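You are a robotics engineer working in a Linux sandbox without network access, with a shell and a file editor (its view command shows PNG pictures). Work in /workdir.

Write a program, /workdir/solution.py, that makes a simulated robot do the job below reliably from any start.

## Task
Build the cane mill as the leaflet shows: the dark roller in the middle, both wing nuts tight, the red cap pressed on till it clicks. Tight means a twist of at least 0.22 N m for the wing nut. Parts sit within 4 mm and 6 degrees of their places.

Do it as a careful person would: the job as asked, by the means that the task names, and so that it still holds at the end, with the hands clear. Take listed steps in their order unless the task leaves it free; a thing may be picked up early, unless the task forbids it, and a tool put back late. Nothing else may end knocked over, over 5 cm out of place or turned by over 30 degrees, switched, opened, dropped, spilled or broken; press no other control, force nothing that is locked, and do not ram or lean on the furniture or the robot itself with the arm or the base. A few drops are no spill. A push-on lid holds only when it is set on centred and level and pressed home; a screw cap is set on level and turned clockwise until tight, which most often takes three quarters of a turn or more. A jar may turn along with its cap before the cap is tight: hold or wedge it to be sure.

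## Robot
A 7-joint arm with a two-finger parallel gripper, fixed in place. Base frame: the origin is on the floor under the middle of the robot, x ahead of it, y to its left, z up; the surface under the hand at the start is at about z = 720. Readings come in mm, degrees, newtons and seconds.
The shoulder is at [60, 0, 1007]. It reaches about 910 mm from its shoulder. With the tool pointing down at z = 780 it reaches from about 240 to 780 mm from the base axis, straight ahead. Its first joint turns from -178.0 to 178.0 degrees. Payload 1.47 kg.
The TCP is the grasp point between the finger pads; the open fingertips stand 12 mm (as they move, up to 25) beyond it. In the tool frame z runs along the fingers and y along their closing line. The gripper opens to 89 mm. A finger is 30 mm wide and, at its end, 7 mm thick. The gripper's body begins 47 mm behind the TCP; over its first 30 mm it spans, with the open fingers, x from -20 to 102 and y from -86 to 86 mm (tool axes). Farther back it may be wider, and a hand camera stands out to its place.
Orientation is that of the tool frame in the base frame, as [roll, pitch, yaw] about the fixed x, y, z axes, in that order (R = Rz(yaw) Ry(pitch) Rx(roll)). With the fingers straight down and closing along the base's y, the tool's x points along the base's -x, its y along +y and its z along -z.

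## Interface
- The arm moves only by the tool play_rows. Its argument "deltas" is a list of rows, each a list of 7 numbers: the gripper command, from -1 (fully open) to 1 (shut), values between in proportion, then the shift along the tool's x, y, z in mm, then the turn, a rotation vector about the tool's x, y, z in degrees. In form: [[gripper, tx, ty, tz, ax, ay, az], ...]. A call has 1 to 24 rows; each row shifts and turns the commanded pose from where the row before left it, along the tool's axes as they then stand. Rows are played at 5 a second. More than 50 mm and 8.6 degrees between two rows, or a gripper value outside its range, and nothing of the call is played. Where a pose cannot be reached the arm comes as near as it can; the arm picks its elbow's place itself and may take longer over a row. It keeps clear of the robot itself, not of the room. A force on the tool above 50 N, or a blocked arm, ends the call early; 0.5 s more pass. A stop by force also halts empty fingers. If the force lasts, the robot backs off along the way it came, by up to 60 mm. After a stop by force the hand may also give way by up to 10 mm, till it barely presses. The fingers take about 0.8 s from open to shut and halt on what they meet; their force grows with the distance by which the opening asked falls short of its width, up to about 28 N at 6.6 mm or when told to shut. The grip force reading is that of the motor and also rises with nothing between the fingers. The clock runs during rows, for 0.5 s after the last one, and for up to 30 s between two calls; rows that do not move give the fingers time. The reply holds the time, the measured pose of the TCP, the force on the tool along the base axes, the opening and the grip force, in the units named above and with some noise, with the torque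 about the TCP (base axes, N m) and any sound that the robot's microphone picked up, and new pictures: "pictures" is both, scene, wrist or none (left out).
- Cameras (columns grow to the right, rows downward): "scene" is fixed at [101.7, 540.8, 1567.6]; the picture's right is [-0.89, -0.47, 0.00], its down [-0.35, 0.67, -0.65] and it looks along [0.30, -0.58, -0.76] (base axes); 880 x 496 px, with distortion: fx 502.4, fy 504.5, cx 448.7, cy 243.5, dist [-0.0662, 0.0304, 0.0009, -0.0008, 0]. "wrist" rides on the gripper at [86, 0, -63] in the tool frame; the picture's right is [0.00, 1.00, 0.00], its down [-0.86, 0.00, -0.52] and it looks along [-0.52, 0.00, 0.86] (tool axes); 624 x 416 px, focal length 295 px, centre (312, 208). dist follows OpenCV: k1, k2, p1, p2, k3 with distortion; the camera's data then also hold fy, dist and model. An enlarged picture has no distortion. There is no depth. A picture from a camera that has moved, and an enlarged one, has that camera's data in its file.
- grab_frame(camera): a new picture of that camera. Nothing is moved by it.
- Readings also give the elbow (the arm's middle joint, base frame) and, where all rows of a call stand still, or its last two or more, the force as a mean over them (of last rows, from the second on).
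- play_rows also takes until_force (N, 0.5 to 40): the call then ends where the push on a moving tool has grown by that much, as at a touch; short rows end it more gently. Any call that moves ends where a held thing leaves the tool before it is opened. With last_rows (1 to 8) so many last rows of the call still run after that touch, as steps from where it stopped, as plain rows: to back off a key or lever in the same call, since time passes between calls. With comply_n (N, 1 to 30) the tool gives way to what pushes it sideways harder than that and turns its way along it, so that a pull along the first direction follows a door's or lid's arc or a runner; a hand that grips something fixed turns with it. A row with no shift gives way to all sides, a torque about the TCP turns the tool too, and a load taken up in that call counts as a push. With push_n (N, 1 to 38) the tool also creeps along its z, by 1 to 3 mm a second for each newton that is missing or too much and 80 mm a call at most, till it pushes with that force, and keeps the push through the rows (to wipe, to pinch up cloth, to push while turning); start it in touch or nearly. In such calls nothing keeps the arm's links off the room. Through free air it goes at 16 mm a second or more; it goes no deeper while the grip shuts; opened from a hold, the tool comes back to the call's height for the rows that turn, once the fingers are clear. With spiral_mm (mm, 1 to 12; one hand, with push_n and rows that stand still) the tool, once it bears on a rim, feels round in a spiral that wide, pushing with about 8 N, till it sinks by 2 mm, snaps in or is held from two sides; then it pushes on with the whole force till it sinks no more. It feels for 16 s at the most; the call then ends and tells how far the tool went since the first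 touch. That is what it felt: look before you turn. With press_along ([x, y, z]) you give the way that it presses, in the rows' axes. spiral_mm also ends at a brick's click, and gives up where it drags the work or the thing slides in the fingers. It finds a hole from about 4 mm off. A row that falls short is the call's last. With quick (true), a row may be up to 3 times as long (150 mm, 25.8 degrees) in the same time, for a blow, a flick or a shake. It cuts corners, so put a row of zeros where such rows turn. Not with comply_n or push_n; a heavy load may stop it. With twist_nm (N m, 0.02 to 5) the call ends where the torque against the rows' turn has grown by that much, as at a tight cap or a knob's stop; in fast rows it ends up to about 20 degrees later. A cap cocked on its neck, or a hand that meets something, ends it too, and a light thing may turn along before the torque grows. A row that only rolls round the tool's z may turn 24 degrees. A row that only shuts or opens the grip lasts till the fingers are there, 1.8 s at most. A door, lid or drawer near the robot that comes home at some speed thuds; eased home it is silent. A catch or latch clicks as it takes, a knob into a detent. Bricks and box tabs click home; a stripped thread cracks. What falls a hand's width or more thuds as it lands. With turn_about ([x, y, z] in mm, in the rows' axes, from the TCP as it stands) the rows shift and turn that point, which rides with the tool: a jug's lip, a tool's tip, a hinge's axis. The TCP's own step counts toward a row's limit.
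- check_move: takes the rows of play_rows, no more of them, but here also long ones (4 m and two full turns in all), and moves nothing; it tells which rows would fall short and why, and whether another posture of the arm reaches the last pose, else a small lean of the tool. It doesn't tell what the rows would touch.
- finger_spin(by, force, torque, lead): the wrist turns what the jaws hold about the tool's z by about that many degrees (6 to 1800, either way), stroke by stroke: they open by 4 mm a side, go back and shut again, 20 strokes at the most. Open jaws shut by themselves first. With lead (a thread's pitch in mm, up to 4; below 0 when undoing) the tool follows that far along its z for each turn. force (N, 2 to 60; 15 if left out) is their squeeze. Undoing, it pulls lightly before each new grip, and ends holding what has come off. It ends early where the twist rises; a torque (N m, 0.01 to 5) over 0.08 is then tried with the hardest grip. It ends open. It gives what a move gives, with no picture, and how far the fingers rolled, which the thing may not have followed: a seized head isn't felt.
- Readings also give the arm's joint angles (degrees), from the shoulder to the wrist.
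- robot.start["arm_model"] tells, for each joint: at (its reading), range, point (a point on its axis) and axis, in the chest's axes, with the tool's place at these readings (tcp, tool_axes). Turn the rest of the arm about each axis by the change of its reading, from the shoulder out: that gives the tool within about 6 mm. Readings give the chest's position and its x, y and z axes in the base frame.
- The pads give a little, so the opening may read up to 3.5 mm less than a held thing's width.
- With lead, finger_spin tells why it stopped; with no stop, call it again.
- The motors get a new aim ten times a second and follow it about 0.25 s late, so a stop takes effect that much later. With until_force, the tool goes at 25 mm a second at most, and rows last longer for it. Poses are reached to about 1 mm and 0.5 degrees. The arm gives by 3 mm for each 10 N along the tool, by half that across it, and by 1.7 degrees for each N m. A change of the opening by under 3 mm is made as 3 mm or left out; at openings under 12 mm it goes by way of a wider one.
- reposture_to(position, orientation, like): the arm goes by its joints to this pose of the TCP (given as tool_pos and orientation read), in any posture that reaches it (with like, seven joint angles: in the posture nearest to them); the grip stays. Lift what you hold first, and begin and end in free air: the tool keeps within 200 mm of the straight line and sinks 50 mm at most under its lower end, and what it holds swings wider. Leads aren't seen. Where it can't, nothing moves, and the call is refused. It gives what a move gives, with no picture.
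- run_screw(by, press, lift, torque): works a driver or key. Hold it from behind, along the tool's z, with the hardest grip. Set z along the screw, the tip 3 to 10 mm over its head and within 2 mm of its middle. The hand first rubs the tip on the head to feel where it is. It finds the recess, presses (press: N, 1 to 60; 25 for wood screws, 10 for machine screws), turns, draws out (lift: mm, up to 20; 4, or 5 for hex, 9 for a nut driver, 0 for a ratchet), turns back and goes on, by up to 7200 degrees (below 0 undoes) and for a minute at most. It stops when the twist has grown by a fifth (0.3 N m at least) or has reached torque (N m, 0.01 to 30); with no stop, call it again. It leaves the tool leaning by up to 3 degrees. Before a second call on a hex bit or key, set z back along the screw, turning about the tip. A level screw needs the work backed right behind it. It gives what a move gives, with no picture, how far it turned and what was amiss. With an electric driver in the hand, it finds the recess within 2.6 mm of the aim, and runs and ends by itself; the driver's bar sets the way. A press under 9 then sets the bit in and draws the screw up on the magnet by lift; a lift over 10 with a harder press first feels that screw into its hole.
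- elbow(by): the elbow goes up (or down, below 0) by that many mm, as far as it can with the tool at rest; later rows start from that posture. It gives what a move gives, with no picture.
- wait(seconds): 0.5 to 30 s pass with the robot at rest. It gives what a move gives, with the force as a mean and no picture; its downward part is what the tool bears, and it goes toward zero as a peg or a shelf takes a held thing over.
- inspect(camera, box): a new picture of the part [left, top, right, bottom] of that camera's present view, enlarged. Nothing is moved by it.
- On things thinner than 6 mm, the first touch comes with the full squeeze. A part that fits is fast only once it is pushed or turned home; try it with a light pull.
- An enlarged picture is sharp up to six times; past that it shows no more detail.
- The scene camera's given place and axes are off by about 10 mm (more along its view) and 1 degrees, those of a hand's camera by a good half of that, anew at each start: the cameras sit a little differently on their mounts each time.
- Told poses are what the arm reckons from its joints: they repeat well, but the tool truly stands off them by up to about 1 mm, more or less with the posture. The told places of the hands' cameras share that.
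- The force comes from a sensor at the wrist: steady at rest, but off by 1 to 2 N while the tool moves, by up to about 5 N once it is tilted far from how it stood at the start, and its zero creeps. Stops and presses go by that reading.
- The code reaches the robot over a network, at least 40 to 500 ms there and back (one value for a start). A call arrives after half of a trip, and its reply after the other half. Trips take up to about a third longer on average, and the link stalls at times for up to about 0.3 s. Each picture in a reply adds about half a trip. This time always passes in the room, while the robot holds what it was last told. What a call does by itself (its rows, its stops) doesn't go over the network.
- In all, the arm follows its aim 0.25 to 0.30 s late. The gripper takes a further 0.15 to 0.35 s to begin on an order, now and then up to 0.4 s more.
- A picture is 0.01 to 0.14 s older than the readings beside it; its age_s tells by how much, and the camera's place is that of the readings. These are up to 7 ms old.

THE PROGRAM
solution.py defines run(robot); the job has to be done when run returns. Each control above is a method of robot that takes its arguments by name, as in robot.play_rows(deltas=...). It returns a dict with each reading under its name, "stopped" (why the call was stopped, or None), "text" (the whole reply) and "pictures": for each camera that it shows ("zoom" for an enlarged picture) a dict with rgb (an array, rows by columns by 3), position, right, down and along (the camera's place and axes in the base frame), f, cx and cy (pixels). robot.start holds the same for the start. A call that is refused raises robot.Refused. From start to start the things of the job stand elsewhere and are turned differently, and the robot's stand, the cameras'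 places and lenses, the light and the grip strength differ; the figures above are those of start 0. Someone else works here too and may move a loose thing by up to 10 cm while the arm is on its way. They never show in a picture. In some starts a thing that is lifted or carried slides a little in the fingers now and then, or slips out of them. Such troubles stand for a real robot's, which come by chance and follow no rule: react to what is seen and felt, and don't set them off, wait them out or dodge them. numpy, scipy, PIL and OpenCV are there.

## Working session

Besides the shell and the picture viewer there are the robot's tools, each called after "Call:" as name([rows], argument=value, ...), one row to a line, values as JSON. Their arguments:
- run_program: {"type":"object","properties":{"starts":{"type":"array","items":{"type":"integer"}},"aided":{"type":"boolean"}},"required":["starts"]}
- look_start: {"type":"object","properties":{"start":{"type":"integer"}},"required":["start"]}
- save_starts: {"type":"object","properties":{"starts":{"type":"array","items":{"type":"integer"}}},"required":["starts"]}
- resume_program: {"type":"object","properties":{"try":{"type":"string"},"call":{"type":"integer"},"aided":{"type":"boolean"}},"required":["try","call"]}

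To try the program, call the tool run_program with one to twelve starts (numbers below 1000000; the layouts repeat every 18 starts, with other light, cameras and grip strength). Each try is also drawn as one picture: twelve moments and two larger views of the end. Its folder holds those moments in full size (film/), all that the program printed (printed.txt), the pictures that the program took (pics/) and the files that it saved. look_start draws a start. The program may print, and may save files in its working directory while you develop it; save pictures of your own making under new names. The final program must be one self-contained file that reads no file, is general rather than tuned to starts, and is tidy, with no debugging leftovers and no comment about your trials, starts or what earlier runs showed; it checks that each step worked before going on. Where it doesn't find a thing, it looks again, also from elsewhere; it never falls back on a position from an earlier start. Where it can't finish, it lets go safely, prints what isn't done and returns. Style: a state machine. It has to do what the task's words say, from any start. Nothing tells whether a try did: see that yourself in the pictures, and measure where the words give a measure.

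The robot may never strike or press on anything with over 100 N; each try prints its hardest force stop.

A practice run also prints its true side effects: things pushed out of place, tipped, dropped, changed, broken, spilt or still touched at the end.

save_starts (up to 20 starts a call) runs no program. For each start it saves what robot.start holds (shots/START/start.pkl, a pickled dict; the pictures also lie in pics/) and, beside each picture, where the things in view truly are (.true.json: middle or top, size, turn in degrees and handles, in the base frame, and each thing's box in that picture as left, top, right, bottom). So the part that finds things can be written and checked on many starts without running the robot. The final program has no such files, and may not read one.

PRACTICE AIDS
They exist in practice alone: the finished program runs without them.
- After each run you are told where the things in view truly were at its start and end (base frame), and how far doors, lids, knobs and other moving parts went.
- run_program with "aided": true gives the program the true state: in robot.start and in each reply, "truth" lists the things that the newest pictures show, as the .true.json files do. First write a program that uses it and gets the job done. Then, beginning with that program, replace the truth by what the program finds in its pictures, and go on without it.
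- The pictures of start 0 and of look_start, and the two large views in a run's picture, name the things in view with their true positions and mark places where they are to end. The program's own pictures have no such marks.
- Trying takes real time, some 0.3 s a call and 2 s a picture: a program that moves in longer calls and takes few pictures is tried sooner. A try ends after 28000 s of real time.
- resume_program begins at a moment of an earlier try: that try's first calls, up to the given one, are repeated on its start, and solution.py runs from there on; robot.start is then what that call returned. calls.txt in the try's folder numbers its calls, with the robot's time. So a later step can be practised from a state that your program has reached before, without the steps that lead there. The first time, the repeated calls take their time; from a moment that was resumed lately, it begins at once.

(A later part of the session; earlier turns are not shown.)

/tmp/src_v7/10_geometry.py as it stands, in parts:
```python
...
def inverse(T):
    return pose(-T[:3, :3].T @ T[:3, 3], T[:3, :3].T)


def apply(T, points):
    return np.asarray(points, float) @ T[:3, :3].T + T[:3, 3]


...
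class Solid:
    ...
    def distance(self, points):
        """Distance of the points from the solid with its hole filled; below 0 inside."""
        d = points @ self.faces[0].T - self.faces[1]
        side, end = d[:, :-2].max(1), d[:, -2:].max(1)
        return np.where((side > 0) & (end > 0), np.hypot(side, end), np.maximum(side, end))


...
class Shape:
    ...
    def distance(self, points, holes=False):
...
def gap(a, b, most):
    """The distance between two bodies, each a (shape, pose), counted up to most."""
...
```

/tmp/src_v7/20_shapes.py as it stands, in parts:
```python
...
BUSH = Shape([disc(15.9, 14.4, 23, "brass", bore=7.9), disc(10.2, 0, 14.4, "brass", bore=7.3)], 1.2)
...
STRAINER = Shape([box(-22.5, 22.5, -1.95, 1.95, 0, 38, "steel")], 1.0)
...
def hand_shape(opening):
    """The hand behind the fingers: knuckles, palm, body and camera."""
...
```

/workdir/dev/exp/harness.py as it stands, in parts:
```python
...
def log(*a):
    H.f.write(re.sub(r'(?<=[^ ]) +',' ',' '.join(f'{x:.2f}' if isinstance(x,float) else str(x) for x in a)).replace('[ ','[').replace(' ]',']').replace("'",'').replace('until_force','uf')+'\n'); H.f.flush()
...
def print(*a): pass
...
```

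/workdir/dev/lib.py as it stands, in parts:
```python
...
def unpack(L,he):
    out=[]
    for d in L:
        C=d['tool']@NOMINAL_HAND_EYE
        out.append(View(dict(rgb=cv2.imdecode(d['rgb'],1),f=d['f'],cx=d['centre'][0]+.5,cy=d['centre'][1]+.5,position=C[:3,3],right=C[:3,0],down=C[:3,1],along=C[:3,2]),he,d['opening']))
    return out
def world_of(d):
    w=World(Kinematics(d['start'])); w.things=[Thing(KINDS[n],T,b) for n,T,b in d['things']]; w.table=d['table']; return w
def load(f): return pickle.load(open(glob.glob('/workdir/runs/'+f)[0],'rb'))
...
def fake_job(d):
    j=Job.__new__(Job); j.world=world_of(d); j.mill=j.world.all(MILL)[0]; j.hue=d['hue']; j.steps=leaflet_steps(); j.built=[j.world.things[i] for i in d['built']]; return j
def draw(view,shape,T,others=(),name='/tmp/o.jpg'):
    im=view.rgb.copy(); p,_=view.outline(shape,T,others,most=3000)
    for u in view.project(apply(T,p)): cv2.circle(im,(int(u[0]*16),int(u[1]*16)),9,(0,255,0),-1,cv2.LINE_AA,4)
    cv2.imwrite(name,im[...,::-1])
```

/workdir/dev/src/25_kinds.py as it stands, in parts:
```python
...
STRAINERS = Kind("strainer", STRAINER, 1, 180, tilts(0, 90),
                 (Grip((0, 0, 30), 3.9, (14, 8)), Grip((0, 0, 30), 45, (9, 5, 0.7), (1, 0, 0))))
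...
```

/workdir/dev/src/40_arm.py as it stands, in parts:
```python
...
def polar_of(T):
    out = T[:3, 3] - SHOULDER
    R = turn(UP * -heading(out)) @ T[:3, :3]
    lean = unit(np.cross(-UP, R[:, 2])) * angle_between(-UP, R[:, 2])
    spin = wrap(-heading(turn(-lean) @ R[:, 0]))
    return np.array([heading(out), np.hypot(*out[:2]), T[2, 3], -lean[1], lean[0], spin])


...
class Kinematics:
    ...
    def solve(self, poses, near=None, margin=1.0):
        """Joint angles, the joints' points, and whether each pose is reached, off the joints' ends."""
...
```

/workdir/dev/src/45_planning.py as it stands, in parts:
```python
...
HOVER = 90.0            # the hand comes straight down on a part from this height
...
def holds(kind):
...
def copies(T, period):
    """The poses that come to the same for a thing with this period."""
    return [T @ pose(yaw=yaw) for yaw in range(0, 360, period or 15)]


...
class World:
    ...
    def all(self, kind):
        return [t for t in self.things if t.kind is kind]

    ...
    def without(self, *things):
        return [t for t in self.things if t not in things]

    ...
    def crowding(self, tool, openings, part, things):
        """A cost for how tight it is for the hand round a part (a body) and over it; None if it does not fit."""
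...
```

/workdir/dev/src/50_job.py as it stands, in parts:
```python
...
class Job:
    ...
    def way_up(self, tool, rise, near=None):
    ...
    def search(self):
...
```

```bash
cd /workdir/dev; cat > /tmp/dbg.py <<'EOF'
exec(open('/workdir/dev/lib.py').read())
d=load('038_start81/snap_60.pkl'); j=fake_job(d); w=j.world
t=w.all(STRAINERS)[0]; others=w.without(t)
for h in holds(STRAINERS):
    if h.straight:
        for T in copies(t.pose,180):
            tool=T@h.tool
            q,_,r=w.kinematics.solve([tool])
            c=w.crowding(tool,(3.9,11.9),(STRAINER,T),others)
            print(tool[:3,3],polar_of(tool)[5].round(),r,q[0].round(),c,bool(w.way_up(tool,HOVER,others)),[(o.kind.name,round(gap((hand_shape(12),tool),o.body,30),1)) for o in others if gap((hand_shape(12),tool),o.body,30)<30])
EOF
python /tmp/dbg.py; grep -n "can_take" src/*; cat src/35_finding.py
```

```text
[374.9 131.5 765.2] 106.0 [ True] [ 23.   2.  -0. 156.  -0.  23. 106.] None True []
[374.9 131.5 765.2] -74.0 [ True] [ 23.   2.  -0. 156.  -0.  23. -74.] None True []
[374.9 131.5 771.2] 106.0 [ True] [ 23.   1.  -0. 156.  -0.  24. 106.] None True []
[374.9 131.5 771.2] -74.0 [ True] [ 23.   1.  -0. 156.  -0.  24. -74.] None True []
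src/45_planning.py:189:    def can_take(self, kind, T, things, straight=False):
src/45_planning.py:225:                    and self.from_edge(thing.middle + path[-1]) > 50 and self.can_take(kind, bodies[-1][1], others)):
src/45_planning.py:311:                and (self.clearance(t.body, mill, 2) < 2 or not self.can_take(t.kind, t.pose, mill))]
# --------------------------------------------------------------------------------------
# Finding things: colours suggest places, edges confirm them
# --------------------------------------------------------------------------------------

# Ranges of lightness, warmth and greenness, measured from those of the table.
PAINTS = {
    "table": ((-0.9, 0.4), (-0.09, 0.13), (-0.045, 0.06)),
    "red": ((-1.7, 0.3), (0.55, 2.5), (-2.5, -0.55)),
    "plate": ((-1.5, -0.2), (0.28, 0.8), (-0.55, -0.1)),
    "yellow": ((-1.4, 0.3), (0.1, 0.5), (0.48, 2.5)),
    "brass": ((-1.3, 0.4), (0.1, 0.5), (0.11, 0.5)),
    "wood": ((-0.68, 0.3), (0.14, 0.42), (-0.1, 0.11)),
    "dark": ((-1.5, -0.5), (0.04, 0.32), (-0.17, 0.05)),
    "black": ((-2.5, -0.5), (-0.22, 0.04), (-0.2, 0.0)),
    "steel": ((-0.85, 0.8), (-0.17, 0.2), (-0.3, -0.05)),
    "paper": ((-0.9, 0.6), (-0.15, 0.15), (-0.3, -0.045)),
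}
ALIKE = {"wood": ("dark", "brass"), "yellow": ("brass", "wood"), "brass": ("wood", "dark"),
         "black": ("steel",), "steel": ("black",), "plate": ("dark",), "paper": tuple(PAINTS)}
SOFTNESS = (0.06, 0.015, 0.012)
CELL = 4.0
MAP_X, MAP_Y = np.arange(140.0, 920.0, CELL), np.arange(-760.0, 760.0, CELL)
SEARCH_RADIUS = 130.0


def bits(*paints):
    return np.uint16(sum(1 << k for k, paint in enumerate(PAINTS) if paint in paints))


def colours(view):
    light, warmth, green_over_blue = cv2.split(view.tones)
    return cv2.merge([light, warmth, green_over_blue - warmth])


def warp_to_map(view, image, z):
    """A picture as it falls on the map's cells at the level z."""
    cells = np.array([[CELL, 0, MAP_X[0]], [0, CELL, MAP_Y[0]], [0, 0, z], [0, 0, 1]])
    lens = np.array([[view.f, 0, view.centre[0]], [0, view.f, view.centre[1]], [0, 0, 1]])
    return cv2.warpPerspective(image, lens @ (inverse(view.camera) @ cells)[:3],
                               (len(MAP_X), len(MAP_Y)), flags=cv2.INTER_LINEAR | cv2.WARP_INVERSE_MAP)


def cells_near(point, radius):
    return np.hypot(*np.meshgrid(MAP_X - point[0], MAP_Y - point[1])) < radius


def cells_in(outline):
    corners = np.round((outline[:, :2] - (MAP_X[0], MAP_Y[0])) / CELL).astype(np.int32)
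    return cv2.fillConvexPoly(np.zeros((len(MAP_Y), len(MAP_X)), np.uint8), corners, 1) > 0


def table_hue(views):
    """The commonest hue in the middle of the workplace."""
    x, y = np.meshgrid(MAP_X, MAP_Y)
    middle = (np.abs(x - 480) < 170) & (np.abs(y) < 400)
    tones = np.vstack([warp_to_map(v, colours(v), TABLE)[middle] for v in views])
    return np.median(tones[tones[:, 0] > np.median(tones[tones[:, 0] > 3, 0]), 1:], axis=0)


def best_views(views, shape, T, others=(), most=4, least=0.0):
    """The views that show most of a shape, the sharper ones first."""
    shown = np.array([v.shows(shape, T, others) for v in views])
    usable = np.flatnonzero(shown > max(0.6 * shown.max(), least))
    ranks = [-shown[i] - 0.05 * views[i].scale(T[:3, 3]) for i in usable]
    return [views[i] for i in usable[np.argsort(ranks)][:most]]


class Finder:
    """Looks for things in a set of views; what it knows already is left out of the search."""

    def __init__(self, views, hue, known=(), table=None):
        self.views, self.known, self.maps = views, [], {}
        self.paints = [self._paints(v, hue) for v in views]
        self.explained = [v.silhouette(finger_shape(v.opening, 4.0), v.tool) * bits(*PAINTS) for v in views]
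        self.doubtful = []      # things that were nearly found
        self.table = self._table_outline() if table is None else table
        self.on_table = ndimage.binary_erosion(cells_in(self.table), iterations=4)
        for thing in known:
            self.explain(thing)

    @staticmethod
    def _paints(view, hue):
        """For each paint, how well each pixel fits it (0 to 255), judged by the table round it."""
        coarse = colours(view)[4::8, 4::8]
        bare = np.all(np.abs(coarse[..., 1:] - hue) < (0.09, 0.035), axis=2)
        bare &= coarse[..., 0] > coarse[..., 0].mean() - 0.3
        usual = np.array([np.median(coarse[bare, 0] if bare.any() else coarse[..., 0]), *hue], np.float32)
        near = cv2.GaussianBlur(np.float32(np.dstack([coarse - usual, bare]) * bare[..., None]),
                                (0, 0), view.f / 90)
        ground = cv2.resize(usual + near[..., :3] / (near[..., 3:] + 0.1), view.rgb.shape[1::-1])
        tones, shares = cv2.split(colours(view) - ground), {}
        for paint, ranges in PAINTS.items():
            inside = np.minimum.reduce([np.minimum(tone - low, high - tone) / soft
                                        for tone, (low, high), soft in zip(tones, ranges, SOFTNESS)])
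            shares[paint] = np.uint8(255 * np.clip(0.5 + inside / 4, 0, 1))
        return shares

    def _table_outline(self):
        bare = cv2.morphologyEx(np.uint8(self.level("table", TABLE) > 0.5), cv2.MORPH_OPEN, np.ones((5, 5)))
        labels, count = ndimage.label(bare)
        if not count:
            raise Trouble("the table was not seen")
        cells = np.argwhere(labels == np.argmax(np.bincount(labels.ravel())[1:]) + 1)[:, ::-1]
        return cv2.boxPoints(cv2.minAreaRect(np.float32(cells))) * CELL + (MAP_X[0], MAP_Y[0])

    def explain(self, thing):
        """Leave a thing's own paints, and those that may be taken for them, out of the search."""
        self.known.append(thing)
        if thing.kind is SHEET:
            self.on_table &= ~cells_in(apply(thing.pose, np.c_[rect(20, 400, -235, 235), np.zeros(4)]))
        for view, explained in zip(self.views, self.explained):
            for own in {s.paint for s in thing.kind.shape.solids}:
                covered = cv2.dilate(view.silhouette(*thing.body, own), np.ones((5, 5), np.uint8))
                explained |= covered * bits(own, *ALIKE.get(own, ()))
        self.maps.clear()

    def level(self, paint, z, blobs=False):
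        """For each cell at the level z, the share of the views in which it has this paint.

        With blobs, whatever is wider than a part is left out.
        """
        if (paint, z) not in self.maps:
            free = (np.uint8(explained & bits(paint) == 0) for explained in self.explained)
            total = sum(warp_to_map(v, cv2.merge([p[paint] * f, 255 * f]), z) / np.float32(255)
                        for v, p, f in zip(self.views, self.paints, free))
            self.maps[paint, z] = total[..., 0] / (total[..., 1] + 0.15)
        share = self.maps[paint, z]
        return cv2.morphologyEx(share, cv2.MORPH_TOPHAT, np.ones((17, 17))) if blobs else share

    def colour_scores(self, kind, R, yaws):
        """How well level cuts through a resting thing match the colours, by yaw and cell."""
        shape = kind.shape
        T, reach = resting(shape, R), int(shape.radius / CELL) + 4
        ticks = np.arange(-reach, reach + 1) * CELL
        grid = np.stack(np.meshgrid(ticks, ticks), -1).reshape(-1, 2)
        scores, weight = np.zeros((len(yaws), len(MAP_Y), len(MAP_X)), np.float32), 0
        for z in [z for z in TABLE + np.array([3, 10, 20, 36, 55, 75]) if z < heights((shape, T))[1]]:
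            points = apply(inverse(T), np.c_[grid, np.full(len(grid), z)])
            away = shape.distance(points).reshape(len(ticks), -1)
            rim = (away > 3) & (away < 10)
            for paint in {s.paint for s in shape.solids}:
                cut = Shape([s for s in shape.solids if s.paint == paint]).distance(points, holes=True)
                cut = cut.reshape(away.shape) < 0.5
                if cut.any():
                    kernel = np.float32(cut - 0.6 * rim * cut.sum() / rim.sum())
                    share = self.level(paint, z, blobs=kind in (NUTS, STRAINERS))
                    for score, yaw in zip(scores, yaws):
                        spin = cv2.getRotationMatrix2D((reach, reach), -yaw, 1)
                        score += cv2.filter2D(share, -1, cv2.warpAffine(kernel, spin, kernel.shape))
                    weight += cut.sum()
        return scores / weight

    def guesses(self, kind, rests, region, most):
        """Likely poses on the table, as (colour score, pose), in groups that share a place."""
        options = []
        for R in rests:
            period = kind.period if abs(R[2, 2]) > 0.99 else 360
            yaws = np.arange(0, period if period > 90 else 1, max(7.5, 600 / kind.shape.radius))
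            if kind is MILL:        # its spout faces the robot
                yaws = np.arange(-40.0, 41.0, 4.0)
            scores = self.colour_scores(kind, R, yaws) * region
            options.append((R, scores.max(0), yaws[scores.argmax(0)]))
        best, groups = np.max([o[1] for o in options], axis=0), []
        while len(groups) < most and best.max() > 0.1:
            peak = np.unravel_index(best.argmax(), best.shape)
            near = cells_near((MAP_X[peak[1]], MAP_Y[peak[0]]), max(24.0, 0.5 * kind.shape.radius))
            group = []
            for R, scores, yaws in options:
                row, column = cell = np.unravel_index((scores * near).argmax(), best.shape)
                if scores[cell] > 0.65 * best[peak]:
                    T = resting(kind.shape, turn(UP * yaws[cell]) @ R, MAP_X[column], MAP_Y[row])
                    group.append((float(scores[cell]), T))
                scores[near] = 0
            groups.append(group)
            best[near] = 0
        return groups

    def blobs(self, kind, region, most):
        """The middles of the clearest blobs of a kind's paint, at any height."""
        levels = TABLE + np.arange(3.0, 200.0, 6.0)
        volume = np.array([self.level(kind.paint, z, blobs=True) ** 2 for z in levels])
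        volume = ndimage.gaussian_filter(volume, 1.5, mode="nearest") * region
        found = []
        while len(found) < most and volume.max() > 0.06:
            level, row, column = np.unravel_index(volume.argmax(), volume.shape)
            point = np.array([MAP_X[column], MAP_Y[row], levels[level]])
            free = min([point[2] - TABLE] + [t.kind.shape.nearest(apply(inverse(t.pose), [point]), 99)
                                             for t in self.known])
            if -3 < free < kind.shape.radius:
                found.append(point)
                volume[:, cells_near(point, 40)] = 0
            volume[max(level - 4, 0):level + 5, cells_near(point, 24)] = 0
        return found

    def fitness(self, kind, views, poses, blur):
        """For poses turned any way: how well a sketch of the thing lies on edges, round its paint."""
        directions, sketches = kind.shape.sketches
        inner, total = Shape([s for s in kind.shape.solids if s.paint == kind.paint]).filling[:30], 0
        R, origins = poses[:, :3, :3], poses[:, :3, 3]
        for view in views:
            eyes = np.einsum("nji,nj->ni", R, view.camera[:3, 3] - origins) - kind.shape.middle
            sketch = sketches[directions.query(unit(eyes))[1]]
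            total += view.edge_scores(sketch[..., :3], sketch[..., 3:], poses, blur * view.scale(origins[0]))
            uv = view.project(inner @ R.transpose(0, 2, 1) + origins[:, None])
            total += sample(self.paints[self.views.index(view)][kind.paint], uv).mean((1, 2)) / 500
        return total

    def anyhow(self, kind, point):
        """Likely poses for a thing near a point, which may lie on or lean against something else."""
        shape, dice = kind.shape, np.random.default_rng(0)
        views = best_views(self.views, shape, pose(point - shape.middle), [t.body for t in self.known], 3)
        if len(views) < 2:
            return []
        R = Rotation.random(2000, random_state=dice).as_matrix()
        middles = point + dice.normal(size=(len(R), 3)) * shape.radius / 4
        for blur, keep in ((5, 2000), (5, 1000), (4, 500), (4, 300), (3, 200), (3, 120), (2, 80), (2, 50), (2, 16)):
            step = dice.normal(size=(len(R), 8 + 3000 // len(R), 6)) * blur * 0.7
            step[:, 0] = 0
            poses = np.tile(np.eye(4), (*step.shape[:2], 1, 1))
            swing = turn(step[..., 3:].reshape(-1, 3) * 60 / shape.radius).reshape(*step.shape[:2], 3, 3)
            poses[..., :3, :3] = swing @ R[:, None]
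            poses[..., :3, 3] = middles[:, None] + step[..., :3] - poses[..., :3, :3] @ shape.middle
            scores = self.fitness(kind, views, poses.reshape(-1, 4, 4), blur).reshape(step.shape[:2])
            best = poses[np.arange(len(R)), scores.argmax(1)][np.argsort(-scores.max(1))[:keep]]
            R, middles = best[:, :3, :3], best[:, :3, :3] @ shape.middle + best[:, :3, 3]
        return [(1.0, turned(T, T[:3, 0] * 180, middle) if kind.reversible and T[2, 2] < 0 else T)
                for T, middle in zip(best, middles)]

    def confirm(self, kind, T, views, on_table):
        """Lay a guess on the edges. Returns the pose and the share of its outline that is there."""
        shape, others = kind.shape, [t.body for t in self.known]
        support = 0.0
        if on_table:
            if abs(T[2, 2]) > 0.99 and kind.period in (0, 90):
                yaws = np.arange(0, max(kind.period, 1), 7.5)
            else:
                yaws = np.linspace(-1, 1, 7) * max(4.0, 500 / shape.radius)
            span = max(10.0, shape.radius / 10)
            T = search_pose(views, shape, T, span, span / 5, yaws, others)
            T, support = fit_pose(views, shape, T, (3, 3, 0, 0, 0, 4), others, reach=span / 5)
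        if kind.grips:      # a loose part may lean on something
            free, free_support = fit_pose(views, shape, T, (3, 3, 4, 5, 5, 4), others, reach=3.5)
            if free_support > support + 0.05 and self.borne((shape, free)):
                return free, free_support - 0.03
        return T, support

    def borne(self, body):
        """Whether a body rests on the table or on something known."""
        low = heights(body)[0] - TABLE
        return abs(low) < 3 or low > 0 and any(gap(body, t.body, 3) < 3 for t in self.known)

    def clashes(self, thing):
        """Whether a thing would lie in one that is known."""
        points = apply(thing.pose, thing.kind.shape.filling)
        return any(np.mean(t.kind.shape.distance(apply(inverse(t.pose), points), holes=True) < -1) > 0.1
                   or t.kind is thing.kind and np.linalg.norm(t.middle - thing.middle) < 18
                   for t in self.known)

    def rate(self, kind, group, on_table=True):
        """Score the guesses for one place; the one that accounts for more edges counts for more."""
        others = [t.body for t in self.known]
        views = best_views(self.views, kind.shape, group[0][1], others) if group else []
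        if not views:
            return []
        fits = [self.confirm(kind, T, views, on_table) for _, T in group]
        edges = np.array([1 + sum(len(v.outline(kind.shape, T, others, 5000)[0]) for v in views) for T, _ in fits])
        return [(0.45 + (support - 0.45) * share + min(colour - 0.3, 0)
                 + 0.03 * (abs(T[2, 2] - kind.rests[0][2, 2]) < 0.05), Thing(kind, T))
                for (colour, _), (T, support), share in zip(group, fits, edges / edges.max())]

    def slots(self, kind):
        """The places that the rack and the holder offer, where the colour maps show little."""
        offers = {(BLOCK, STRAINERS): [(0, 0, 4.6)]}
        offers[STAND, KINGS] = offers[STAND, PALES] = [(0, y, 6.5) for y in RACK_HOLES]
        return [t.pose @ pose(at) for t in self.known for at in offers.get((t.kind, kind), ())]

    def paint_share(self, kind, T):
        """How much of a thing's main solid shows its paint; bare steel mirrors what is round it."""
        masks = [v.silhouette(Shape(kind.shape.solids[:1]), T) > 0 for v in self.views]
        shown = np.concatenate([p[kind.paint][m] for p, m in zip(self.paints, masks)])
        return 1.0 if kind.paint == "steel" else float(shown.sum() / 255 / max(len(shown), 1))

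    def find(self, kind, count, rests, near=None, seats=(), least=0.2):
        """Up to so many things of a kind, which are known from then on.

        Near a given point, things are also looked for that do not lie on the table.
        Seats are poses off the table that are likely for other reasons.
        """
        region = self.on_table if near is None else self.on_table & cells_near(near, SEARCH_RADIUS)
        seats = [[(self.paint_share(kind, T), T)] for T in [*seats, *self.slots(kind)]
                 if (region & cells_near(T[:2, 3], 20)).any()]
        groups, ranked, sure = seats + self.guesses(kind, rests, region, count + 9), [], 0
        for group in sorted(groups, key=lambda g: -max(colour for colour, _ in g)):
            if sure < count:
                bonus = 0.1 * any(group is seat for seat in seats)
                rated = [(score + bonus, thing) for score, thing in self.rate(kind, group)]
                ranked += [r for r in rated if not self.clashes(r[1])]
                sure += any(r[0] > 0.77 and r in ranked for r in rated)
        if sure < count and near is not None and kind.grips:
            for point in self.blobs(kind, region, 2):
                ranked += self.rate(kind, self.anyhow(kind, point), on_table=False)
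        found, ranked = [], sorted(ranked, key=lambda r: -r[0])
        for score, thing in ranked:
            if len(found) < count and score > least and not self.clashes(thing):
                found.append(thing)
                self.explain(thing)
        if 0 < len(found) < count:      # what has been found may have outshone the rest
            found += self.find(kind, count - len(found), rests, near, least=least)
        if not found:
            self.doubtful += [t for score, t in ranked if score > 0.45]
        return found


def find_leaflet(views, mill):
    """The leaflet leans on its stand somewhere behind the mill."""
    T = search_pose(views, LEAFLET, mill.pose @ pose((170, 0, 0)), 140, 8, (-12, -8, -4, 0, 4, 8, 12))
    T = search_pose(views, LEAFLET, T, 16, 3, (-3, -2, -1, 0, 1, 2, 3))
    return Thing(SHEET, fit_pose(views, LEAFLET, T, (4, 4, 0, 0, 0, 2), reach=4)[0])


def calibrate(views, mill):
    """How the camera really sits on the hand and where the mill is, from close views of its base.

    Returns the camera's pose on the hand, the mill's pose and how much of its outline is there.
    """
    spread = np.array([6, 6, 6, 0.7, 0.7, 0.7, 10, 10, 1])

    def poses(unknowns):
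        return (nudged(hand_eye, np.eye(3), hand_eye[:3, 3], unknowns[:6]),
                nudged(mill, np.eye(3), mill[:3, 3], np.r_[unknowns[6:8], 0, 0, 0, unknowns[8]]))

    def in_camera(unknowns, view):
        camera, base = poses(unknowns)
        return inverse(view.tool @ camera) @ base

    def misfit(unknowns):
        errors = [(v.pixels(apply(in_camera(unknowns, v), marks)) - uv).ravel() / v.scale(mill[:3, 3])
                  for v, uv in zip(views, seen)]
        return np.concatenate([*errors, unknowns / spread])

    hand_eye, marks = views[0].hand_eye, np.c_[rect(-30, 30, -70, 70), np.full(4, 40)]
    for span, lifts in ((26, range(-24, 25, 8)), (10, range(-8, 9, 4))):
        seen = []
        for view in views:      # each view for itself first: the told camera may be far off
            view.hand_eye, ray = hand_eye, unit(view.camera[:3, 3] - mill[:3, 3])
            starts = [search_pose([view], BASE, shifted(mill, ray * lift), span, 2, (-2, 0, 2))
                      for lift in lifts]
            T = best_of([view], BASE, mill, starts, 2)[1]
            T, _ = fit_pose([view], BASE, T, (3, 3, 5, 0.5, 0.5, 1), reach=3)
            seen.append(view.project(apply(T, marks)))
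        hand_eye, mill = poses(least_squares(misfit, np.zeros(len(spread)), loss="cauchy").x)
    for reach in (2.0, 0.8):
        for view in views:
            view.hand_eye = hand_eye
        sightings = [(v, *v.outline(BASE, mill), functools.partial(in_camera, view=v)) for v in views]
        unknowns, support = settle_on_edges(sightings, spread, reach)
        hand_eye, mill = poses(unknowns)
    return hand_eye, mill, float(np.mean(support))
```

```bash
cd /workdir/dev; cat searchtest.py | head -30; cat > /tmp/dbg.py <<'EOF'
exec(open('/workdir/dev/lib.py').read())
S=load('038_start79/search648.pkl'); d=S['snap']; w=world_of(d)
for i,t in enumerate(w.things):
    if not t.built_in: print(i,t.kind.name,t.middle,round(t.tilt))
t=w.things[S['new'][0]]
pts=apply(t.pose,BUSH.filling); print(len(pts))
for o in w.things:
    if o is not t and np.linalg.norm(o.middle-t.middle)<60: print(o.kind.name,np.mean(o.kind.shape.distance(apply(inverse(o.pose),pts),holes=True)<-1))
V=unpack(S['views'],d['he'])
ims=[]
for k in (1,3,5):
    draw(V[k],BUSH,t.pose); ims.append(cv2.imread('/tmp/o.jpg'))
cv2.imwrite('/tmp/a.png',np.hstack(ims))
EOF
python /tmp/dbg.py
```

```text
exec(open('/workdir/dev/lib.py').read())
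def test(f,kind,verb=True):
    d=load(f); s=d['snap']; V=unpack(d['views'],s['he']); w=world_of(s); point=d['near']
    known=[t for i,t in enumerate(w.things) if i not in d['new']]
    t=time.time(); F=Finder(V,s['hue'],known,w.table); rate=F.rate
    def spy(*a,**k):
        r=rate(*a,**k)
        if r and verb: print('  ',k or '',round(a[1][0][0],2),[(round(float(x[0]),2),x[1].middle,round(x[1].tilt)) for x in sorted(r,key=lambda x:-x[0])[:2]])
        return r
    F.rate=spy
    got=F.find(kind,1,kind.rests,point,least=.58)
    print(f,point,[(x.middle,round(x.tilt)) for x in got],f'{time.time()-t:.0f}s','leads',[x.middle for x in F.doubtful],F.blobs(kind,F.on_table,2) if not got else ''); return V,F,got
def crops(V,F,p,paint,r=80,n=6):
    ims=[]
    for i,v in list(enumerate(V))[:n]:
        u=v.project(np.array([p],float))[0]; k=120/(r*v.scale(np.array(p))); M=np.array([[k,0,120-u[0]*k],[0,k,120-u[1]*k]])
        ims+=[cv2.warpAffine(v.rgb,M,(240,240)),cv2.warpAffine(np.dstack([F.paints[i][paint],F.paints[i][paint]*np.uint8(F.explained[i]&bits(paint)==0),F.paints[i]['table']]),M,(240,240))]
    return ims
0 base [517.9  20.4 791.4] 0
1 leaflet [788.6  22.7 858. ] 0
2 rack [570.7 326.4 734. ] 0
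3 gear [ 546.2 -219.6  731. ] 0
4 gear [413.8 103.2 731. ] 0
5 gear [667.6 -20.8 731. ] 0
7 crank [ 408.5 -123.6  750. ] 0
12 strainer holder [321.   18.3 728.1] 0
17 red cap [ 393.3 -237.   726.2] 0
19 wing nut [309.2 161.3 729.3] 90
20 wing nut [652.6 114.3 729.3] 90
22 bush [415.6  97.8 738.3] 7
100
gear 0.1
```

View /tmp/a.png

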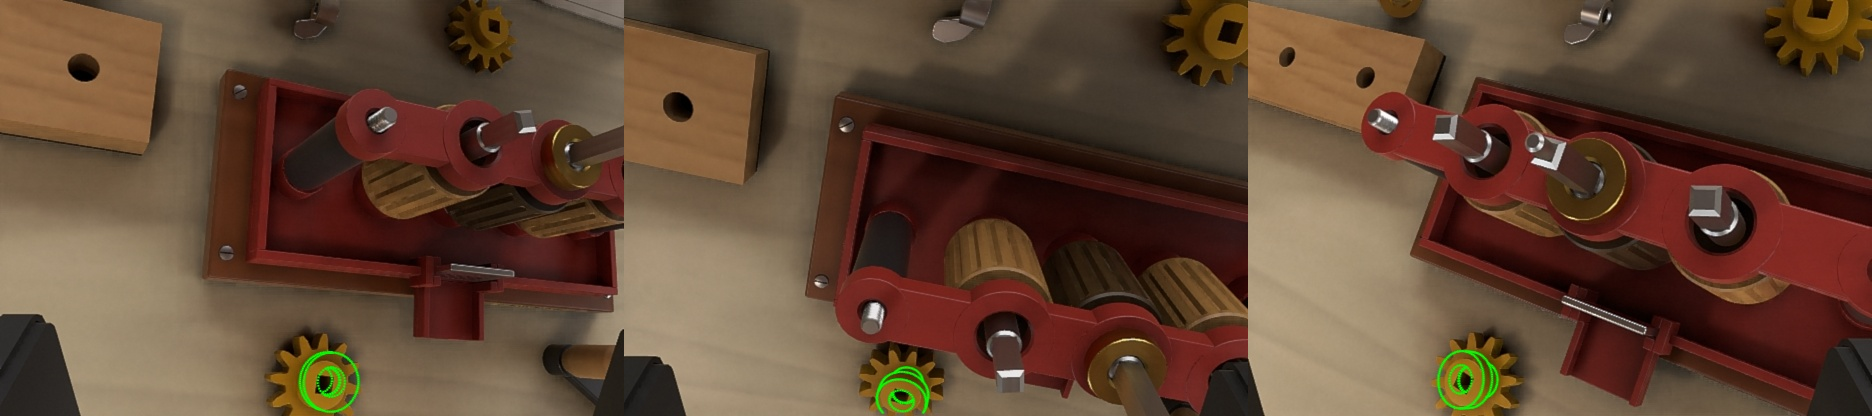

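```bash
cd /workdir/runs; grep -A1 -h "REFUSED" 02[6-9]*/log.txt 03*/log.txt | grep -v "^--" | cut -c1-200 | head -40; grep -c "reposture_to" 038*/log.txt; grep -h "out of reach" 02[6-9]*/log.txt 03*/log.txt | cut -c1-260 | head
```

```text
293 reposture_to REFUSED it found no way there; nothing moved
  294 t596 rows 3r z-2 -> part [-158.3 342.4 140.3] yaw 164.6 tilt 90.0 e[-11. -6.6 -118.6] F [0.2 0.2 -2.7] Mz -0.04 w 47.60 out of reach, approached as far as the arm can: row 1 (row 1: the arm is s
319 reposture_to REFUSED it found no way there; nothing moved
  320 t674 rows 3r z-2 -> part [-158.4 342.2 131.9] yaw 163.0 tilt 91.2 e[-11.9 -5.7 -128.] F [0.2 0. -2.7] Mz -0.04 w 47.60 out of reach, approached as far as the arm can: row 1 (row 1: the arm is st
683 reposture_to REFUSED it found no way there; nothing moved
  684 t1590 rows 3r z-3 -> part [-152.7 341.7 140.6] yaw 164.7 tilt 89.7 e[-5.8 -7.9 -117.8] F [0.2 0.1 -3.1] Mz -0.01 w 47.60 out of reach, approached as far as the arm can: row 1 (row 1: the arm is 
411 reposture_to REFUSED it found no way there; nothing moved
  412 t694 rows 24r z-14 -> part [-139.5 345.4 258.2] yaw -30.2 tilt 29.8 e[-0.7 0.5 0.3] F [-0.4 -0.5 -1.3] Mz 0.01 w 43.70 
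516 reposture_to REFUSED it found no way there; nothing moved
  517 t941 rows 24r z38 -> part [-146.2 -280.6 257.9] yaw -134.9 tilt 30.1 e[0. 0.1 -0.1] F [0.3 0. -1.6] Mz -0.04 w 43.70 
196 reposture_to REFUSED it found no way there; nothing moved
  197 t351 rows 24r z44 -> part [-3. 357.1 224.6] yaw -133.7 tilt 0.1 e[-0.3 0.5 -0.4] F [0.2 0.5 -1.9] Mz -0.10 w 9.60 
205 play_rows REFUSED row 1 steps farther than a row can; nothing moved
205 TROUBLE in set_down: play_rows was refused: row 1 steps farther than a row can; nothing moved
262 reposture_to REFUSED it found no way there; nothing moved
  263 t515 rows 16r z-35 -> part [-0.8 277.8 224.8] yaw -148.9 tilt 0.2 e[0.1 -0.1 -0.2] F [0.4 0.9 -1.8] Mz -0.07 w 47.50 
243 reposture_to REFUSED it found no way there; nothing moved
  244 t439 rows 16r z-8 -> part [128.8 378.7 252.9] yaw -165.9 tilt 0.2 e[-0. -0.4 -0.3] F [0.6 -0.1 -1.6] Mz -0.05 w 47.10 
571 reposture_to REFUSED it found no way there; nothing moved
  572 t1106 rows 17r z96 -> part [-59.3 312.1 258.4] yaw -45.0 tilt 30.0 e[-0.4 0.5 0.4] F [0.4 -0.6 1.4] Mz 0.11 w 43.50 
349 reposture_to REFUSED it found no way there; nothing moved
  350 t752 rows 24r z-28 -> part [-168.4 213.3 253.7] yaw 149.9 tilt 0.2 e[0.3 0.1 0.4] F [0. -0.5 -3.6] Mz 0.02 w 47.30 
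672 reposture_to REFUSED it found no way there; nothing moved
  673 t1401 rows 24r z62 -> part [-173.5 239.8 258.3] yaw -45.1 tilt 30.0 e[0.1 -0.5 0.4] F [0.1 -0.3 -1.9] Mz 0.00 w 43.50 
778 reposture_to REFUSED it found no way there; nothing moved
  779 t1676 rows 24r z74 -> part [-173.6 240.4 258.] yaw -45.1 tilt 29.9 e[0.1 0.4 0.] F [0. -0.5 -2.1] Mz 0.03 w 43.50 
198 reposture_to REFUSED it found no way there; nothing moved
  199 t348 rows 3r z4 -> part [-162.3 333.4 139.4] yaw 135.7 tilt 0.2 e[-1.2 -1.7 -38.1] F [-0.1 -0.1 -0.] Mz -0.01 w 0.00 
620 reposture_to REFUSED it found no way there; nothing moved
  621 t1173 rows 22r z-8 -> part [-147.6 255. 257.] yaw -57.7 tilt 30.0 e[-0.2 -0.5 -0.9] F [0.2 -0.5 0.1] Mz 0.05 w 42.90 
266 reposture_to REFUSED it found no way there; nothing moved
  267 t508 rows 24r z-28 -> part [-54.8 392.7 253.2] yaw -164.7 tilt 0.1 e[0.4 -0.6 -0.2] F [0.4 -1. -2.7] Mz 0.14 w 47.20 
605 reposture_to REFUSED it found no way there; nothing moved
  606 t1211 rows 19r z85 -> part [-58.6 419.8 257.3] yaw -44.8 tilt 29.9 e[-0.4 -0.6 -0.7] F [0.7 -1. -0.1] Mz 0.20 w 43.50 
175 reposture_to REFUSED it found no way there; nothing moved
  176 t306 rows 24r z-56 -> part [-109.5 299.7 219.4] yaw -159.9 tilt 41.4 F [0.5 -0.7 -0.1] Mz 0.08 w 0.00 heard: thud | @16: the held thing left the tool
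207 reposture_to REFUSED it found no way there; nothing moved
  208 t373 rows 19r z-42 -> part [-143.1 293.5 225.2] yaw -150.0 tilt 0.1 e[0.1 0.5 0.2] F [0.4 -0.7 -2.7] Mz 0.07 w 47.70 
488 reposture_to REFUSED it found no way there; nothing moved
  489 t1163 rows 24r z73 -> part [-155.4 215.4 264.1] yaw 38.9 tilt 82.5 F [-0.7 -0.6 0.8] Mz -0.04 w 18.90 heard: thud | stops so far: 1, the hardest at 57 N | @13: the held thing left the tool
038_start79/log.txt:105
038_start80/log.txt:100
038_start81/log.txt:61
038_start82/log.txt:134
038_start85/log.txt:107
038_start86/log.txt:93
  292 t595 rows 24r z-190 {uf: 10} -> part [-158.7 342.4 141.1] yaw 164.6 tilt 90.0 e[-1.5 -1.4 -117.8] F [0.2 -0.3 -2.4] Mz -0.04 w 47.60 out of reach, approached as far as the arm can: row 13 (row 13: the arm is stretched; short by 11.0 mm and 0.0 degrees)
  294 t596 rows 3r z-2 -> part [-158.3 342.4 140.3] yaw 164.6 tilt 90.0 e[-11. -6.6 -118.6] F [0.2 0.2 -2.7] Mz -0.04 w 47.60 out of reach, approached as far as the arm can: row 1 (row 1: the arm is stretched; short by 11.0 mm and 0.0 degrees)
  318 t673 rows 24r z-186 {uf: 10} -> part [-158.4 342.2 132.] yaw 163.0 tilt 91.2 e[-0.6 -0.1 -127.9] F [0.2 0.1 -2.9] Mz -0.04 w 47.60 out of reach, approached as far as the arm can: row 12 (row 12: the arm is stretched; short by 10.0 mm and 0.0 degrees)
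  320 t674 rows 3r z-2 -> part [-158.4 342.2 131.9] yaw 163.0 tilt 91.2 e[-11.9 -5.7 -128.] F [0.2 0. -2.7] Mz -0.04 w 47.60 out of reach, approached as far as the arm can: row 1 (row 1: the arm is stretched; short by 12.0 mm and 1.0 degrees)
  682 t1588 rows 24r z-190 {uf: 10} -> part [-152.7 341.8 140.8] yaw 164.7 tilt 89.7 e[-1.7 -1.5 -117.6] F [0. 0.3 -2.9] Mz 0.00 w 47.60 out of reach, approached as far as the arm can: row 13 (row 13: the arm is stretched; short by 10.0 mm and 0.0 degrees)
  684 t1590 rows 3r z-3 -> part [-152.7 341.7 140.6] yaw 164.7 tilt 89.7 e[-5.8 -7.9 -117.8] F [0.2 0.1 -3.1] Mz -0.01 w 47.60 out of reach, approached as far as the arm can: row 1 (row 1: the arm is stretched; short by 7.0 mm and 0.0 degrees)
  197 t347 rows 9r z-60 {uf: 10} -> part [-156.1 335.5 139.6] yaw 135.2 tilt 0.2 e[-0.9 -1.6 -38.] F [0.3 -0.1 0.3] Mz -0.01 w 0.00 out of reach, approached as far as the arm can: row 6 (row 6: the arm is stretched; short by 10.0 mm and 0.0 degrees)
  494 t1181 rows 10r z43 {uf: 4} -> part [-125.5 304.6 17.2] yaw 42.9 tilt 82.5 e[0.4 -0.4 33.3] F [-0.7 -0.5 0.7] Mz -0.05 w 0.00 out of reach, approached as far as the arm can: row 4 (row 4: the arm would meet the robots body; short by 3.0 mm and 0.0 degrees
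  583 t1066 rows 16r z54 -> part [-122.1 272.8 267.2] yaw 57.4 tilt 112.8 e[4.2 -53.4 1.6] F [0. -0.3 -1.4] Mz 0.01 w 21.80 out of reach, approached as far as the arm can: row 11 (row 11: joint 5, 6 at its end (1 is at the shoulder); short by 9.0 mm and 4.0 de
  588 t1069 rows 4r z2 -> part [-132.7 289.8 265.7] yaw 59.9 tilt 112.9 e[10.6 -19.2 -1.5] F [0. -0.1 -1.5] Mz 0.01 w 21.80 out of reach, approached as far as the arm can: row 2 (row 2: joint 5, 6 at its end (1 is at the shoulder); short by 21.0 mm and 3.0 deg
```

```bash
cd /workdir/dev; cat > drops_where.py <<'EOF'
import glob,re,sys,numpy as np
np.set_printoptions(precision=0,suppress=True)
for d in sorted(glob.glob('/workdir/runs/0*_start*')):
    try: L=open(d+'/log.txt').read().split('\n')
    except: continue
    mill=None;kind='';drop=None
    for l in L:
        m=re.search(r' mill \[(.*?)\]',l)
        if m: mill=np.array(m.group(1).split(),float)
        m=re.match(r'\s+plan ([a-z ]+) \[',l)
        if m: kind=m.group(1)
        if 'left the tool' in l and 'TROUBLE' not in l and mill is not None:
            z=re.search(r'part \[(.*?)\]',l)
            if z: drop=(kind,np.array(z.group(1).split(),float)+mill*(1,1,0),'repo' if 'reposture' in l else 'rows')
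        m=re.match(r'\s+found \[(.+?)\] missing',l)
        if m and drop:
            f=re.search(re.escape(drop[0])+r' \[(.*?)\]@(\d+)',l)
            if f:
                p=np.array(f.group(1).split(),float); print(d[-11:],drop[0],drop[2],drop[1],'->',p,'@'+f.group(2),'dist %.0f'%np.hypot(*(p-drop[1])[:2])); drop=None
    if drop: print(d[-11:],drop,'NOT FOUND')
EOF
python drops_where.py; python - <<'EOF'
import pickle,glob
for f in sorted(glob.glob('/workdir/runs/038*/snap_60.pkl')): print(pickle.load(open(f,'rb'))['table'].round().tolist())
EOF
```

```text
/022_start5 ('bush', array([680., 277., 158.]), 'rows') NOT FOUND
/023_start5 bush rows [332. -46. 181.] -> [316. -97. 732.] @180 dist 53
/023_start6 bush rows [596. 220.  74.] -> [596. 220. 733.] @1 dist 1
/023_start6 wing nut repo [470. 121. 253.] -> [738. 583. 732.] @0 dist 533
024_start28 wing nut rows [479. 122. 131.] -> [ 324. -236.  729.] @90 dist 389
026_start20 pale roller rows [404. 390. 193.] -> [495. 450. 741.] @90 dist 109
026_start22 gear rows [ 540. -333.  156.] -> [ 544. -334.  731.] @0 dist 4
026_start34 head beam rows [433. -23.  69.] -> [432. -23. 726.] @0 dist 1
026_start34 head beam rows [432. -23.  69.] -> [434. -23. 726.] @0 dist 1
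026_start34 head beam rows [433. -23.  68.] -> [434. -23. 726.] @0 dist 1
026_start34 head beam rows [433. -22.  66.] -> [435. -22. 726.] @0 dist 2
026_start34 ('head beam', array([435., -22.,  71.]), 'rows') NOT FOUND
027_start38 bush rows [471. 469. 211.] -> [554. 414. 734.] @71 dist 100
027_start38 bush repo [582. 116. 226.] -> [614. 240. 733.] @71 dist 128
027_start38 pillar rows [ 461. -165.  100.] -> [ 503. -186.  732.] @90 dist 47
027_start45 dark roller rows [324. 457.  93.] -> [379. 499. 744.] @90 dist 69
027_start53 dark roller rows [421. 219. 219.] -> [394. 285. 744.] @90 dist 71
027_start53 pillar rows [ 485. -358.  202.] -> [ 408. -333.  732.] @90 dist 81
027_start53 wing nut rows [344. -70. 110.] -> [ 345. -102.  728.] @119 dist 31
028_start62 pillar repo [ 424. -299.  255.] -> [ 336. -403.  732.] @90 dist 136
028_start62 wing nut rows [324. 285. 264.] -> [285. 191. 729.] @90 dist 102
028_start62 wing nut rows [285. 202. 212.] -> [289. 201. 732.] @0 dist 4
028_start62 gear rows [ 536. -399.  254.] -> [ 572. -427.  731.] @0 dist 45
029_start72 bush rows [465. 186.  64.] -> [462. 189. 732.] @0 dist 5
029_start72 gear rows [ 682. -197.   81.] -> [ 682. -197.  731.] @0 dist 0
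029_start77 bush rows [315. 105. 165.] -> [317. 106. 732.] @0 dist 2
029_start77 wing nut rows [403. 312. 119.] -> [404. 312. 732.] @0 dist 1
029_start77 wing nut repo [524. 101. 254.] -> [507. 151. 728.] @119 dist 53
029_start77 crank repo [ 441. -222.  254.] -> [ 465. -305.  732.] @90 dist 87
029_start78 bush rows [481. -30.  76.] -> [451. -80. 761.] @71 dist 58
038_start79 pale roller rows [435. 374. 149.] -> [336. 278. 745.] @90 dist 139
038_start79 bush repo [501.  99. 255.] -> [672. 166. 732.] @180 dist 183
038_start79 bush repo [481. 221. 254.] -> [431. 129. 738.] @146 dist 104
038_start79 bush rows [436. 133. 204.] -> [403. 166. 732.] @180 dist 47
038_start79 bush repo [527.  92. 254.] -> [416.  98. 738.] @7 dist 112
038_start81 strainer repo [ 311. -396.  227.] -> [ 309. -391.  722.] @90 dist 6
038_start82 head beam rows [ 350. -258.   81.] -> [ 350. -259.  726.] @0 dist 1
038_start82 ('red cap', array([ 531., -392.,  224.]), 'rows') NOT FOUND
038_start85 wing nut repo [445. 263. 252.] -> [263. 167. 729.] @90 dist 206
[[236.0, -588.0], [916.0, -588.0], [916.0, 628.0], [236.0, 628.0]]
[[178.0, -538.0], [880.0, -541.0], [886.0, 667.0], [184.0, 671.0]]
[[169.0, -481.0], [868.0, -486.0], [878.0, 709.0], [179.0, 714.0]]
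[[170.0, 626.0], [184.0, -588.0], [888.0, -580.0], [874.0, 634.0]]
[[232.0, -632.0], [916.0, -632.0], [916.0, 572.0], [232.0, 572.0]]
[[228.0, -620.0], [916.0, -620.0], [916.0, 572.0], [228.0, 572.0]]
```

```bash
cd /workdir/dev; rm -rf /tmp/src_v8; cp -r src /tmp/src_v8; sed -n 1,261p src/10_geometry.py
```

```text
import enum
import functools
import itertools
from dataclasses import dataclass

import cv2
import numpy as np
from scipy import ndimage
from scipy.optimize import least_squares
from scipy.spatial import cKDTree
from scipy.spatial.transform import Rotation


class Trouble(Exception):
    """A step did not work out."""


# --------------------------------------------------------------------------------------
# Poses (4 x 4 matrices, mm and degrees) and solid shapes
# --------------------------------------------------------------------------------------

X, Y, UP = np.eye(3)


def wrap(angle, period=360.0):
    return (angle + period / 2) % period - period / 2


def unit(v):
    v = np.asarray(v, float)
    return v / np.maximum(np.linalg.norm(v, axis=-1, keepdims=True), 1e-9)


def heading(v):
    return float(np.degrees(np.arctan2(v[1], v[0])))


def angle_between(a, b):
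    return float(np.degrees(np.arccos(np.clip(unit(a) @ unit(b), -1, 1))))


def turn(rotvec):
    return Rotation.from_rotvec(np.asarray(rotvec, float), degrees=True).as_matrix()


def turn_of(R):
    return Rotation.from_matrix(R).as_rotvec(degrees=True)


def pose(p=(0, 0, 0), R=None, yaw=0.0):
    T = np.eye(4)
    T[:3, :3] = turn(UP * yaw) if R is None else R
    T[:3, 3] = p
    return T


def inverse(T):
    return pose(-T[:3, :3].T @ T[:3, 3], T[:3, :3].T)


def apply(T, points):
    return np.asarray(points, float) @ T[:3, :3].T + T[:3, 3]


def shifted(T, by):
    return pose(T[:3, 3] + by, T[:3, :3])


def turned(T, rotvec, about):
    """The pose T turned about a point, both given in T's parent frame."""
    R = turn(rotvec)
    return pose(about + R @ (T[:3, 3] - about), R @ T[:3, :3])


def sphere(count):
    """Directions spread evenly over the sphere."""
    z, a = np.linspace(-1, 1, 2 * count + 1)[1::2], np.arange(count) * np.pi * (3 - np.sqrt(5))
    return np.c_[np.sqrt(1 - z * z) * np.cos(a), np.sqrt(1 - z * z) * np.sin(a), z]


def circle(r, x=0.0, y=0.0, sides=32):
    a = np.arange(sides) * 2 * np.pi / sides
    return np.c_[x + r * np.cos(a), y + r * np.sin(a)]


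def rect(x0, x1, y0, y1):
    (x0, x1), (y0, y1) = sorted((x0, x1)), sorted((y0, y1))
    return np.array([[x0, y0], [x1, y0], [x1, y1], [x0, y1]], float)


def square(side):
    return rect(-side / 2, side / 2, -side / 2, side / 2)


def side_normals(outline):
    d = unit(np.roll(outline, -1, 0) - outline)
    return np.c_[d[:, 1], -d[:, 0], np.zeros(len(d))]


class Solid:
    """A convex, anticlockwise outline drawn out along z, with or without a through hole."""

    def __init__(self, outline, z0, z1, paint, hole=None, frame=np.eye(4)):
        self.outline, self.z0, self.z1 = np.asarray(outline, float), z0, z1
        self.paint, self.hole, self.frame = paint, hole, frame
        self.corners = apply(frame, [(*p, z) for z in (z0, z1) for p in self.outline])
        self.faces = self._planes(self.outline, [(0, 0, 1, z1), (0, 0, -1, -z0)])
        self.hole_faces = None if hole is None else self._planes(hole, [])

    def _planes(self, outline, ends):
        n = side_normals(outline)
        planes = np.array([*np.c_[n, np.sum(n[:, :2] * outline, 1)], *ends])
        n = planes[:, :3] @ self.frame[:3, :3].T
        return n, planes[:, 3] + n @ self.frame[:3, 3]

    def edges(self, spacing):
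        """Samples on the edges: rows of point, direction, both faces' normals, sharpness."""
        rows = []
        for outline, sign in ((self.outline, 1), (self.hole, -1)):
            if outline is None:
                continue
            normals, sharp = sign * side_normals(outline), len(outline) < 12
            for i, (a, b) in enumerate(zip(outline, np.roll(outline, -1, 0))):
                lines = [((*a, self.z1), (*b, self.z1), UP, True),
                         ((*a, self.z0), (*b, self.z0), -UP, True)]
                if sign > 0:
                    lines.append(((*a, self.z0), (*a, self.z1), normals[i - 1], sharp))
                for start, end, other, is_sharp in lines:
                    run = np.subtract(end, start)
                    count = max(1, int(round(np.linalg.norm(run) / spacing)))
                    for t in (np.arange(count) + 0.5) / count:
                        rows.append([*(start + t * run), *unit(run), *normals[i], *other, is_sharp])
        rows = np.array(rows, float)
        for k in range(0, 12, 3):
            rows[:, k:k + 3] = rows[:, k:k + 3] @ self.frame[:3, :3].T
        rows[:, :3] += self.frame[:3, 3]
        return rows

    def blocks(self, points, eye):
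        """Which of the points this solid hides from the eye."""
        rays = unit(eye - points)

        def span(normals, offsets):
            rate = rays @ normals.T
            rate[np.abs(rate) < 1e-9] = 1e-9
            t = (offsets - points @ normals.T) / rate
            return np.where(rate < 0, t, -1e9).max(1), np.where(rate > 0, t, 1e9).min(1)

        enter, leave = span(*self.faces)
        enter = np.maximum(enter, 0.0)
        leave = np.minimum(leave, np.linalg.norm(eye - points, axis=1))
        through = leave - enter
        if self.hole is not None:
            h0, h1 = span(*self.hole_faces)
            through -= np.maximum(0.0, np.minimum(leave, h1) - np.maximum(enter, h0))
        return through > 0.8

    def distance(self, points):
        """Distance of the points from the solid with its hole filled; below 0 inside."""
        d = points @ self.faces[0].T - self.faces[1]
        side, end = d[:, :-2].max(1), d[:, -2:].max(1)
        return np.where((side > 0) & (end > 0), np.hypot(side, end), np.maximum(side, end))


def box(x0, x1, y0, y1, z0, z1, paint):
    return Solid(rect(x0, x1, y0, y1), z0, z1, paint)


def disc(r, z0, z1, paint, bore=None, x=0.0, y=0.0):
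    return Solid(circle(r, x, y), z0, z1, paint, None if bore is None else circle(bore, x, y))


class Shape:
    """A rigid thing made of solids."""

    def __init__(self, solids, spacing=2.0):
        self.solids, self.spacing = solids, spacing
        self.corners = np.vstack([s.corners for s in solids])
        self.middle = (self.corners.min(0) + self.corners.max(0)) / 2
        self.radius = float(np.linalg.norm(self.corners - self.middle, axis=1).max())

    def edges(self):
        """The solids' edge samples, less those that lie in a joint between two solids."""
        rows = np.vstack([s.edges(self.spacing) for s in self.solids])
        p, n1, n2 = rows[:, :3], rows[:, 6:9], rows[:, 9:12]
        free = [self.distance(p + 0.3 * (a * n1 + b * n2), holes=True) > 0
                for a, b in ((1, 1), (1, -1), (-1, 1))]
        seam = free[0] & (free[1] != free[2]) | ~free[0] & ~free[1] & ~free[2]
        return rows[~seam | (rows[:, 12] == 0) & free[0]]

    def samples(self):
        """Points a few mm apart on the edges."""
        points = self.edges[:, :3]
        return points[np.unique(np.round(points / 3.5), axis=0, return_index=True)[1]]

    def filling(self):
        """Some points inside."""
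        points = np.random.default_rng(0).uniform(self.corners.min(0), self.corners.max(0), (2000, 3))
        return points[self.distance(points, holes=True) < 0][:100]

    def nearest(self, points, most):
        """The least distance of the points from the shape, counted up to most."""
        half = np.ptp(self.corners, axis=0) / 2
        points = points[np.all(np.abs(points - self.middle) < half + most, axis=1)]
        return min(most, self.distance(points).min()) if len(points) else most

    def distance(self, points, holes=False):
        nearest = np.full(len(points), 1e9)
        for s in self.solids:
            d = s.distance(points)
            if holes and s.hole is not None:
                d = np.maximum(d, -(points @ s.hole_faces[0].T - s.hole_faces[1]).max(1))
            nearest = np.minimum(nearest, d)
        return nearest

    def hides(self, points, eye):
        rays = unit(eye - points)
        near = np.linalg.norm(np.cross(self.middle - points, rays), axis=1) < self.radius
        hidden = np.zeros(len(points), bool)
        for s in self.solids:
            todo = np.flatnonzero(near & ~hidden)
            if not len(todo):
                break
            hidden[todo] = s.blocks(points[todo], eye)
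        return hidden

    def seen_edges(self, eye):
        """Indices of the edge samples that show from the eye (in the shape's own frame)."""
        e = self.edges
        rays = eye - e[:, :3]
        a, b = np.sum(rays * e[:, 6:9], 1) > 0, np.sum(rays * e[:, 9:12], 1) > 0
        index = np.flatnonzero(np.where(e[:, 12] > 0, a | b, a != b))
        lifted = e[index, :3] + 0.1 * (e[index, 6:9] + e[index, 9:12])
        return index[~self.hides(lifted, eye)]

    def sketches(self):
        """Directions to look from, and for each a few of the edge samples that show from there."""
        directions = sphere(300)
        seen = [self.seen_edges(self.middle + 400 * d) for d in directions]
        return cKDTree(directions), self.edges[[s[np.linspace(0, len(s) - 1, 70).astype(int)] for s in seen], :6]


def gap(a, b, most):
    """The distance between two bodies, each a (shape, pose), counted up to most."""
    (first, second), T = (a[0], b[0]), inverse(b[1]) @ a[1]
    if np.linalg.norm(apply(T, first.middle) - second.middle) > first.radius + second.radius + most:
        return most
    return min(second.nearest(apply(T, first.samples), most),
               first.nearest(apply(inverse(T), second.samples), most))


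def heights(body):
    """The lowest and the highest level of a body."""
    z = apply(body[1], body[0].corners)[:, 2]
    return z.min(), z.max()
```

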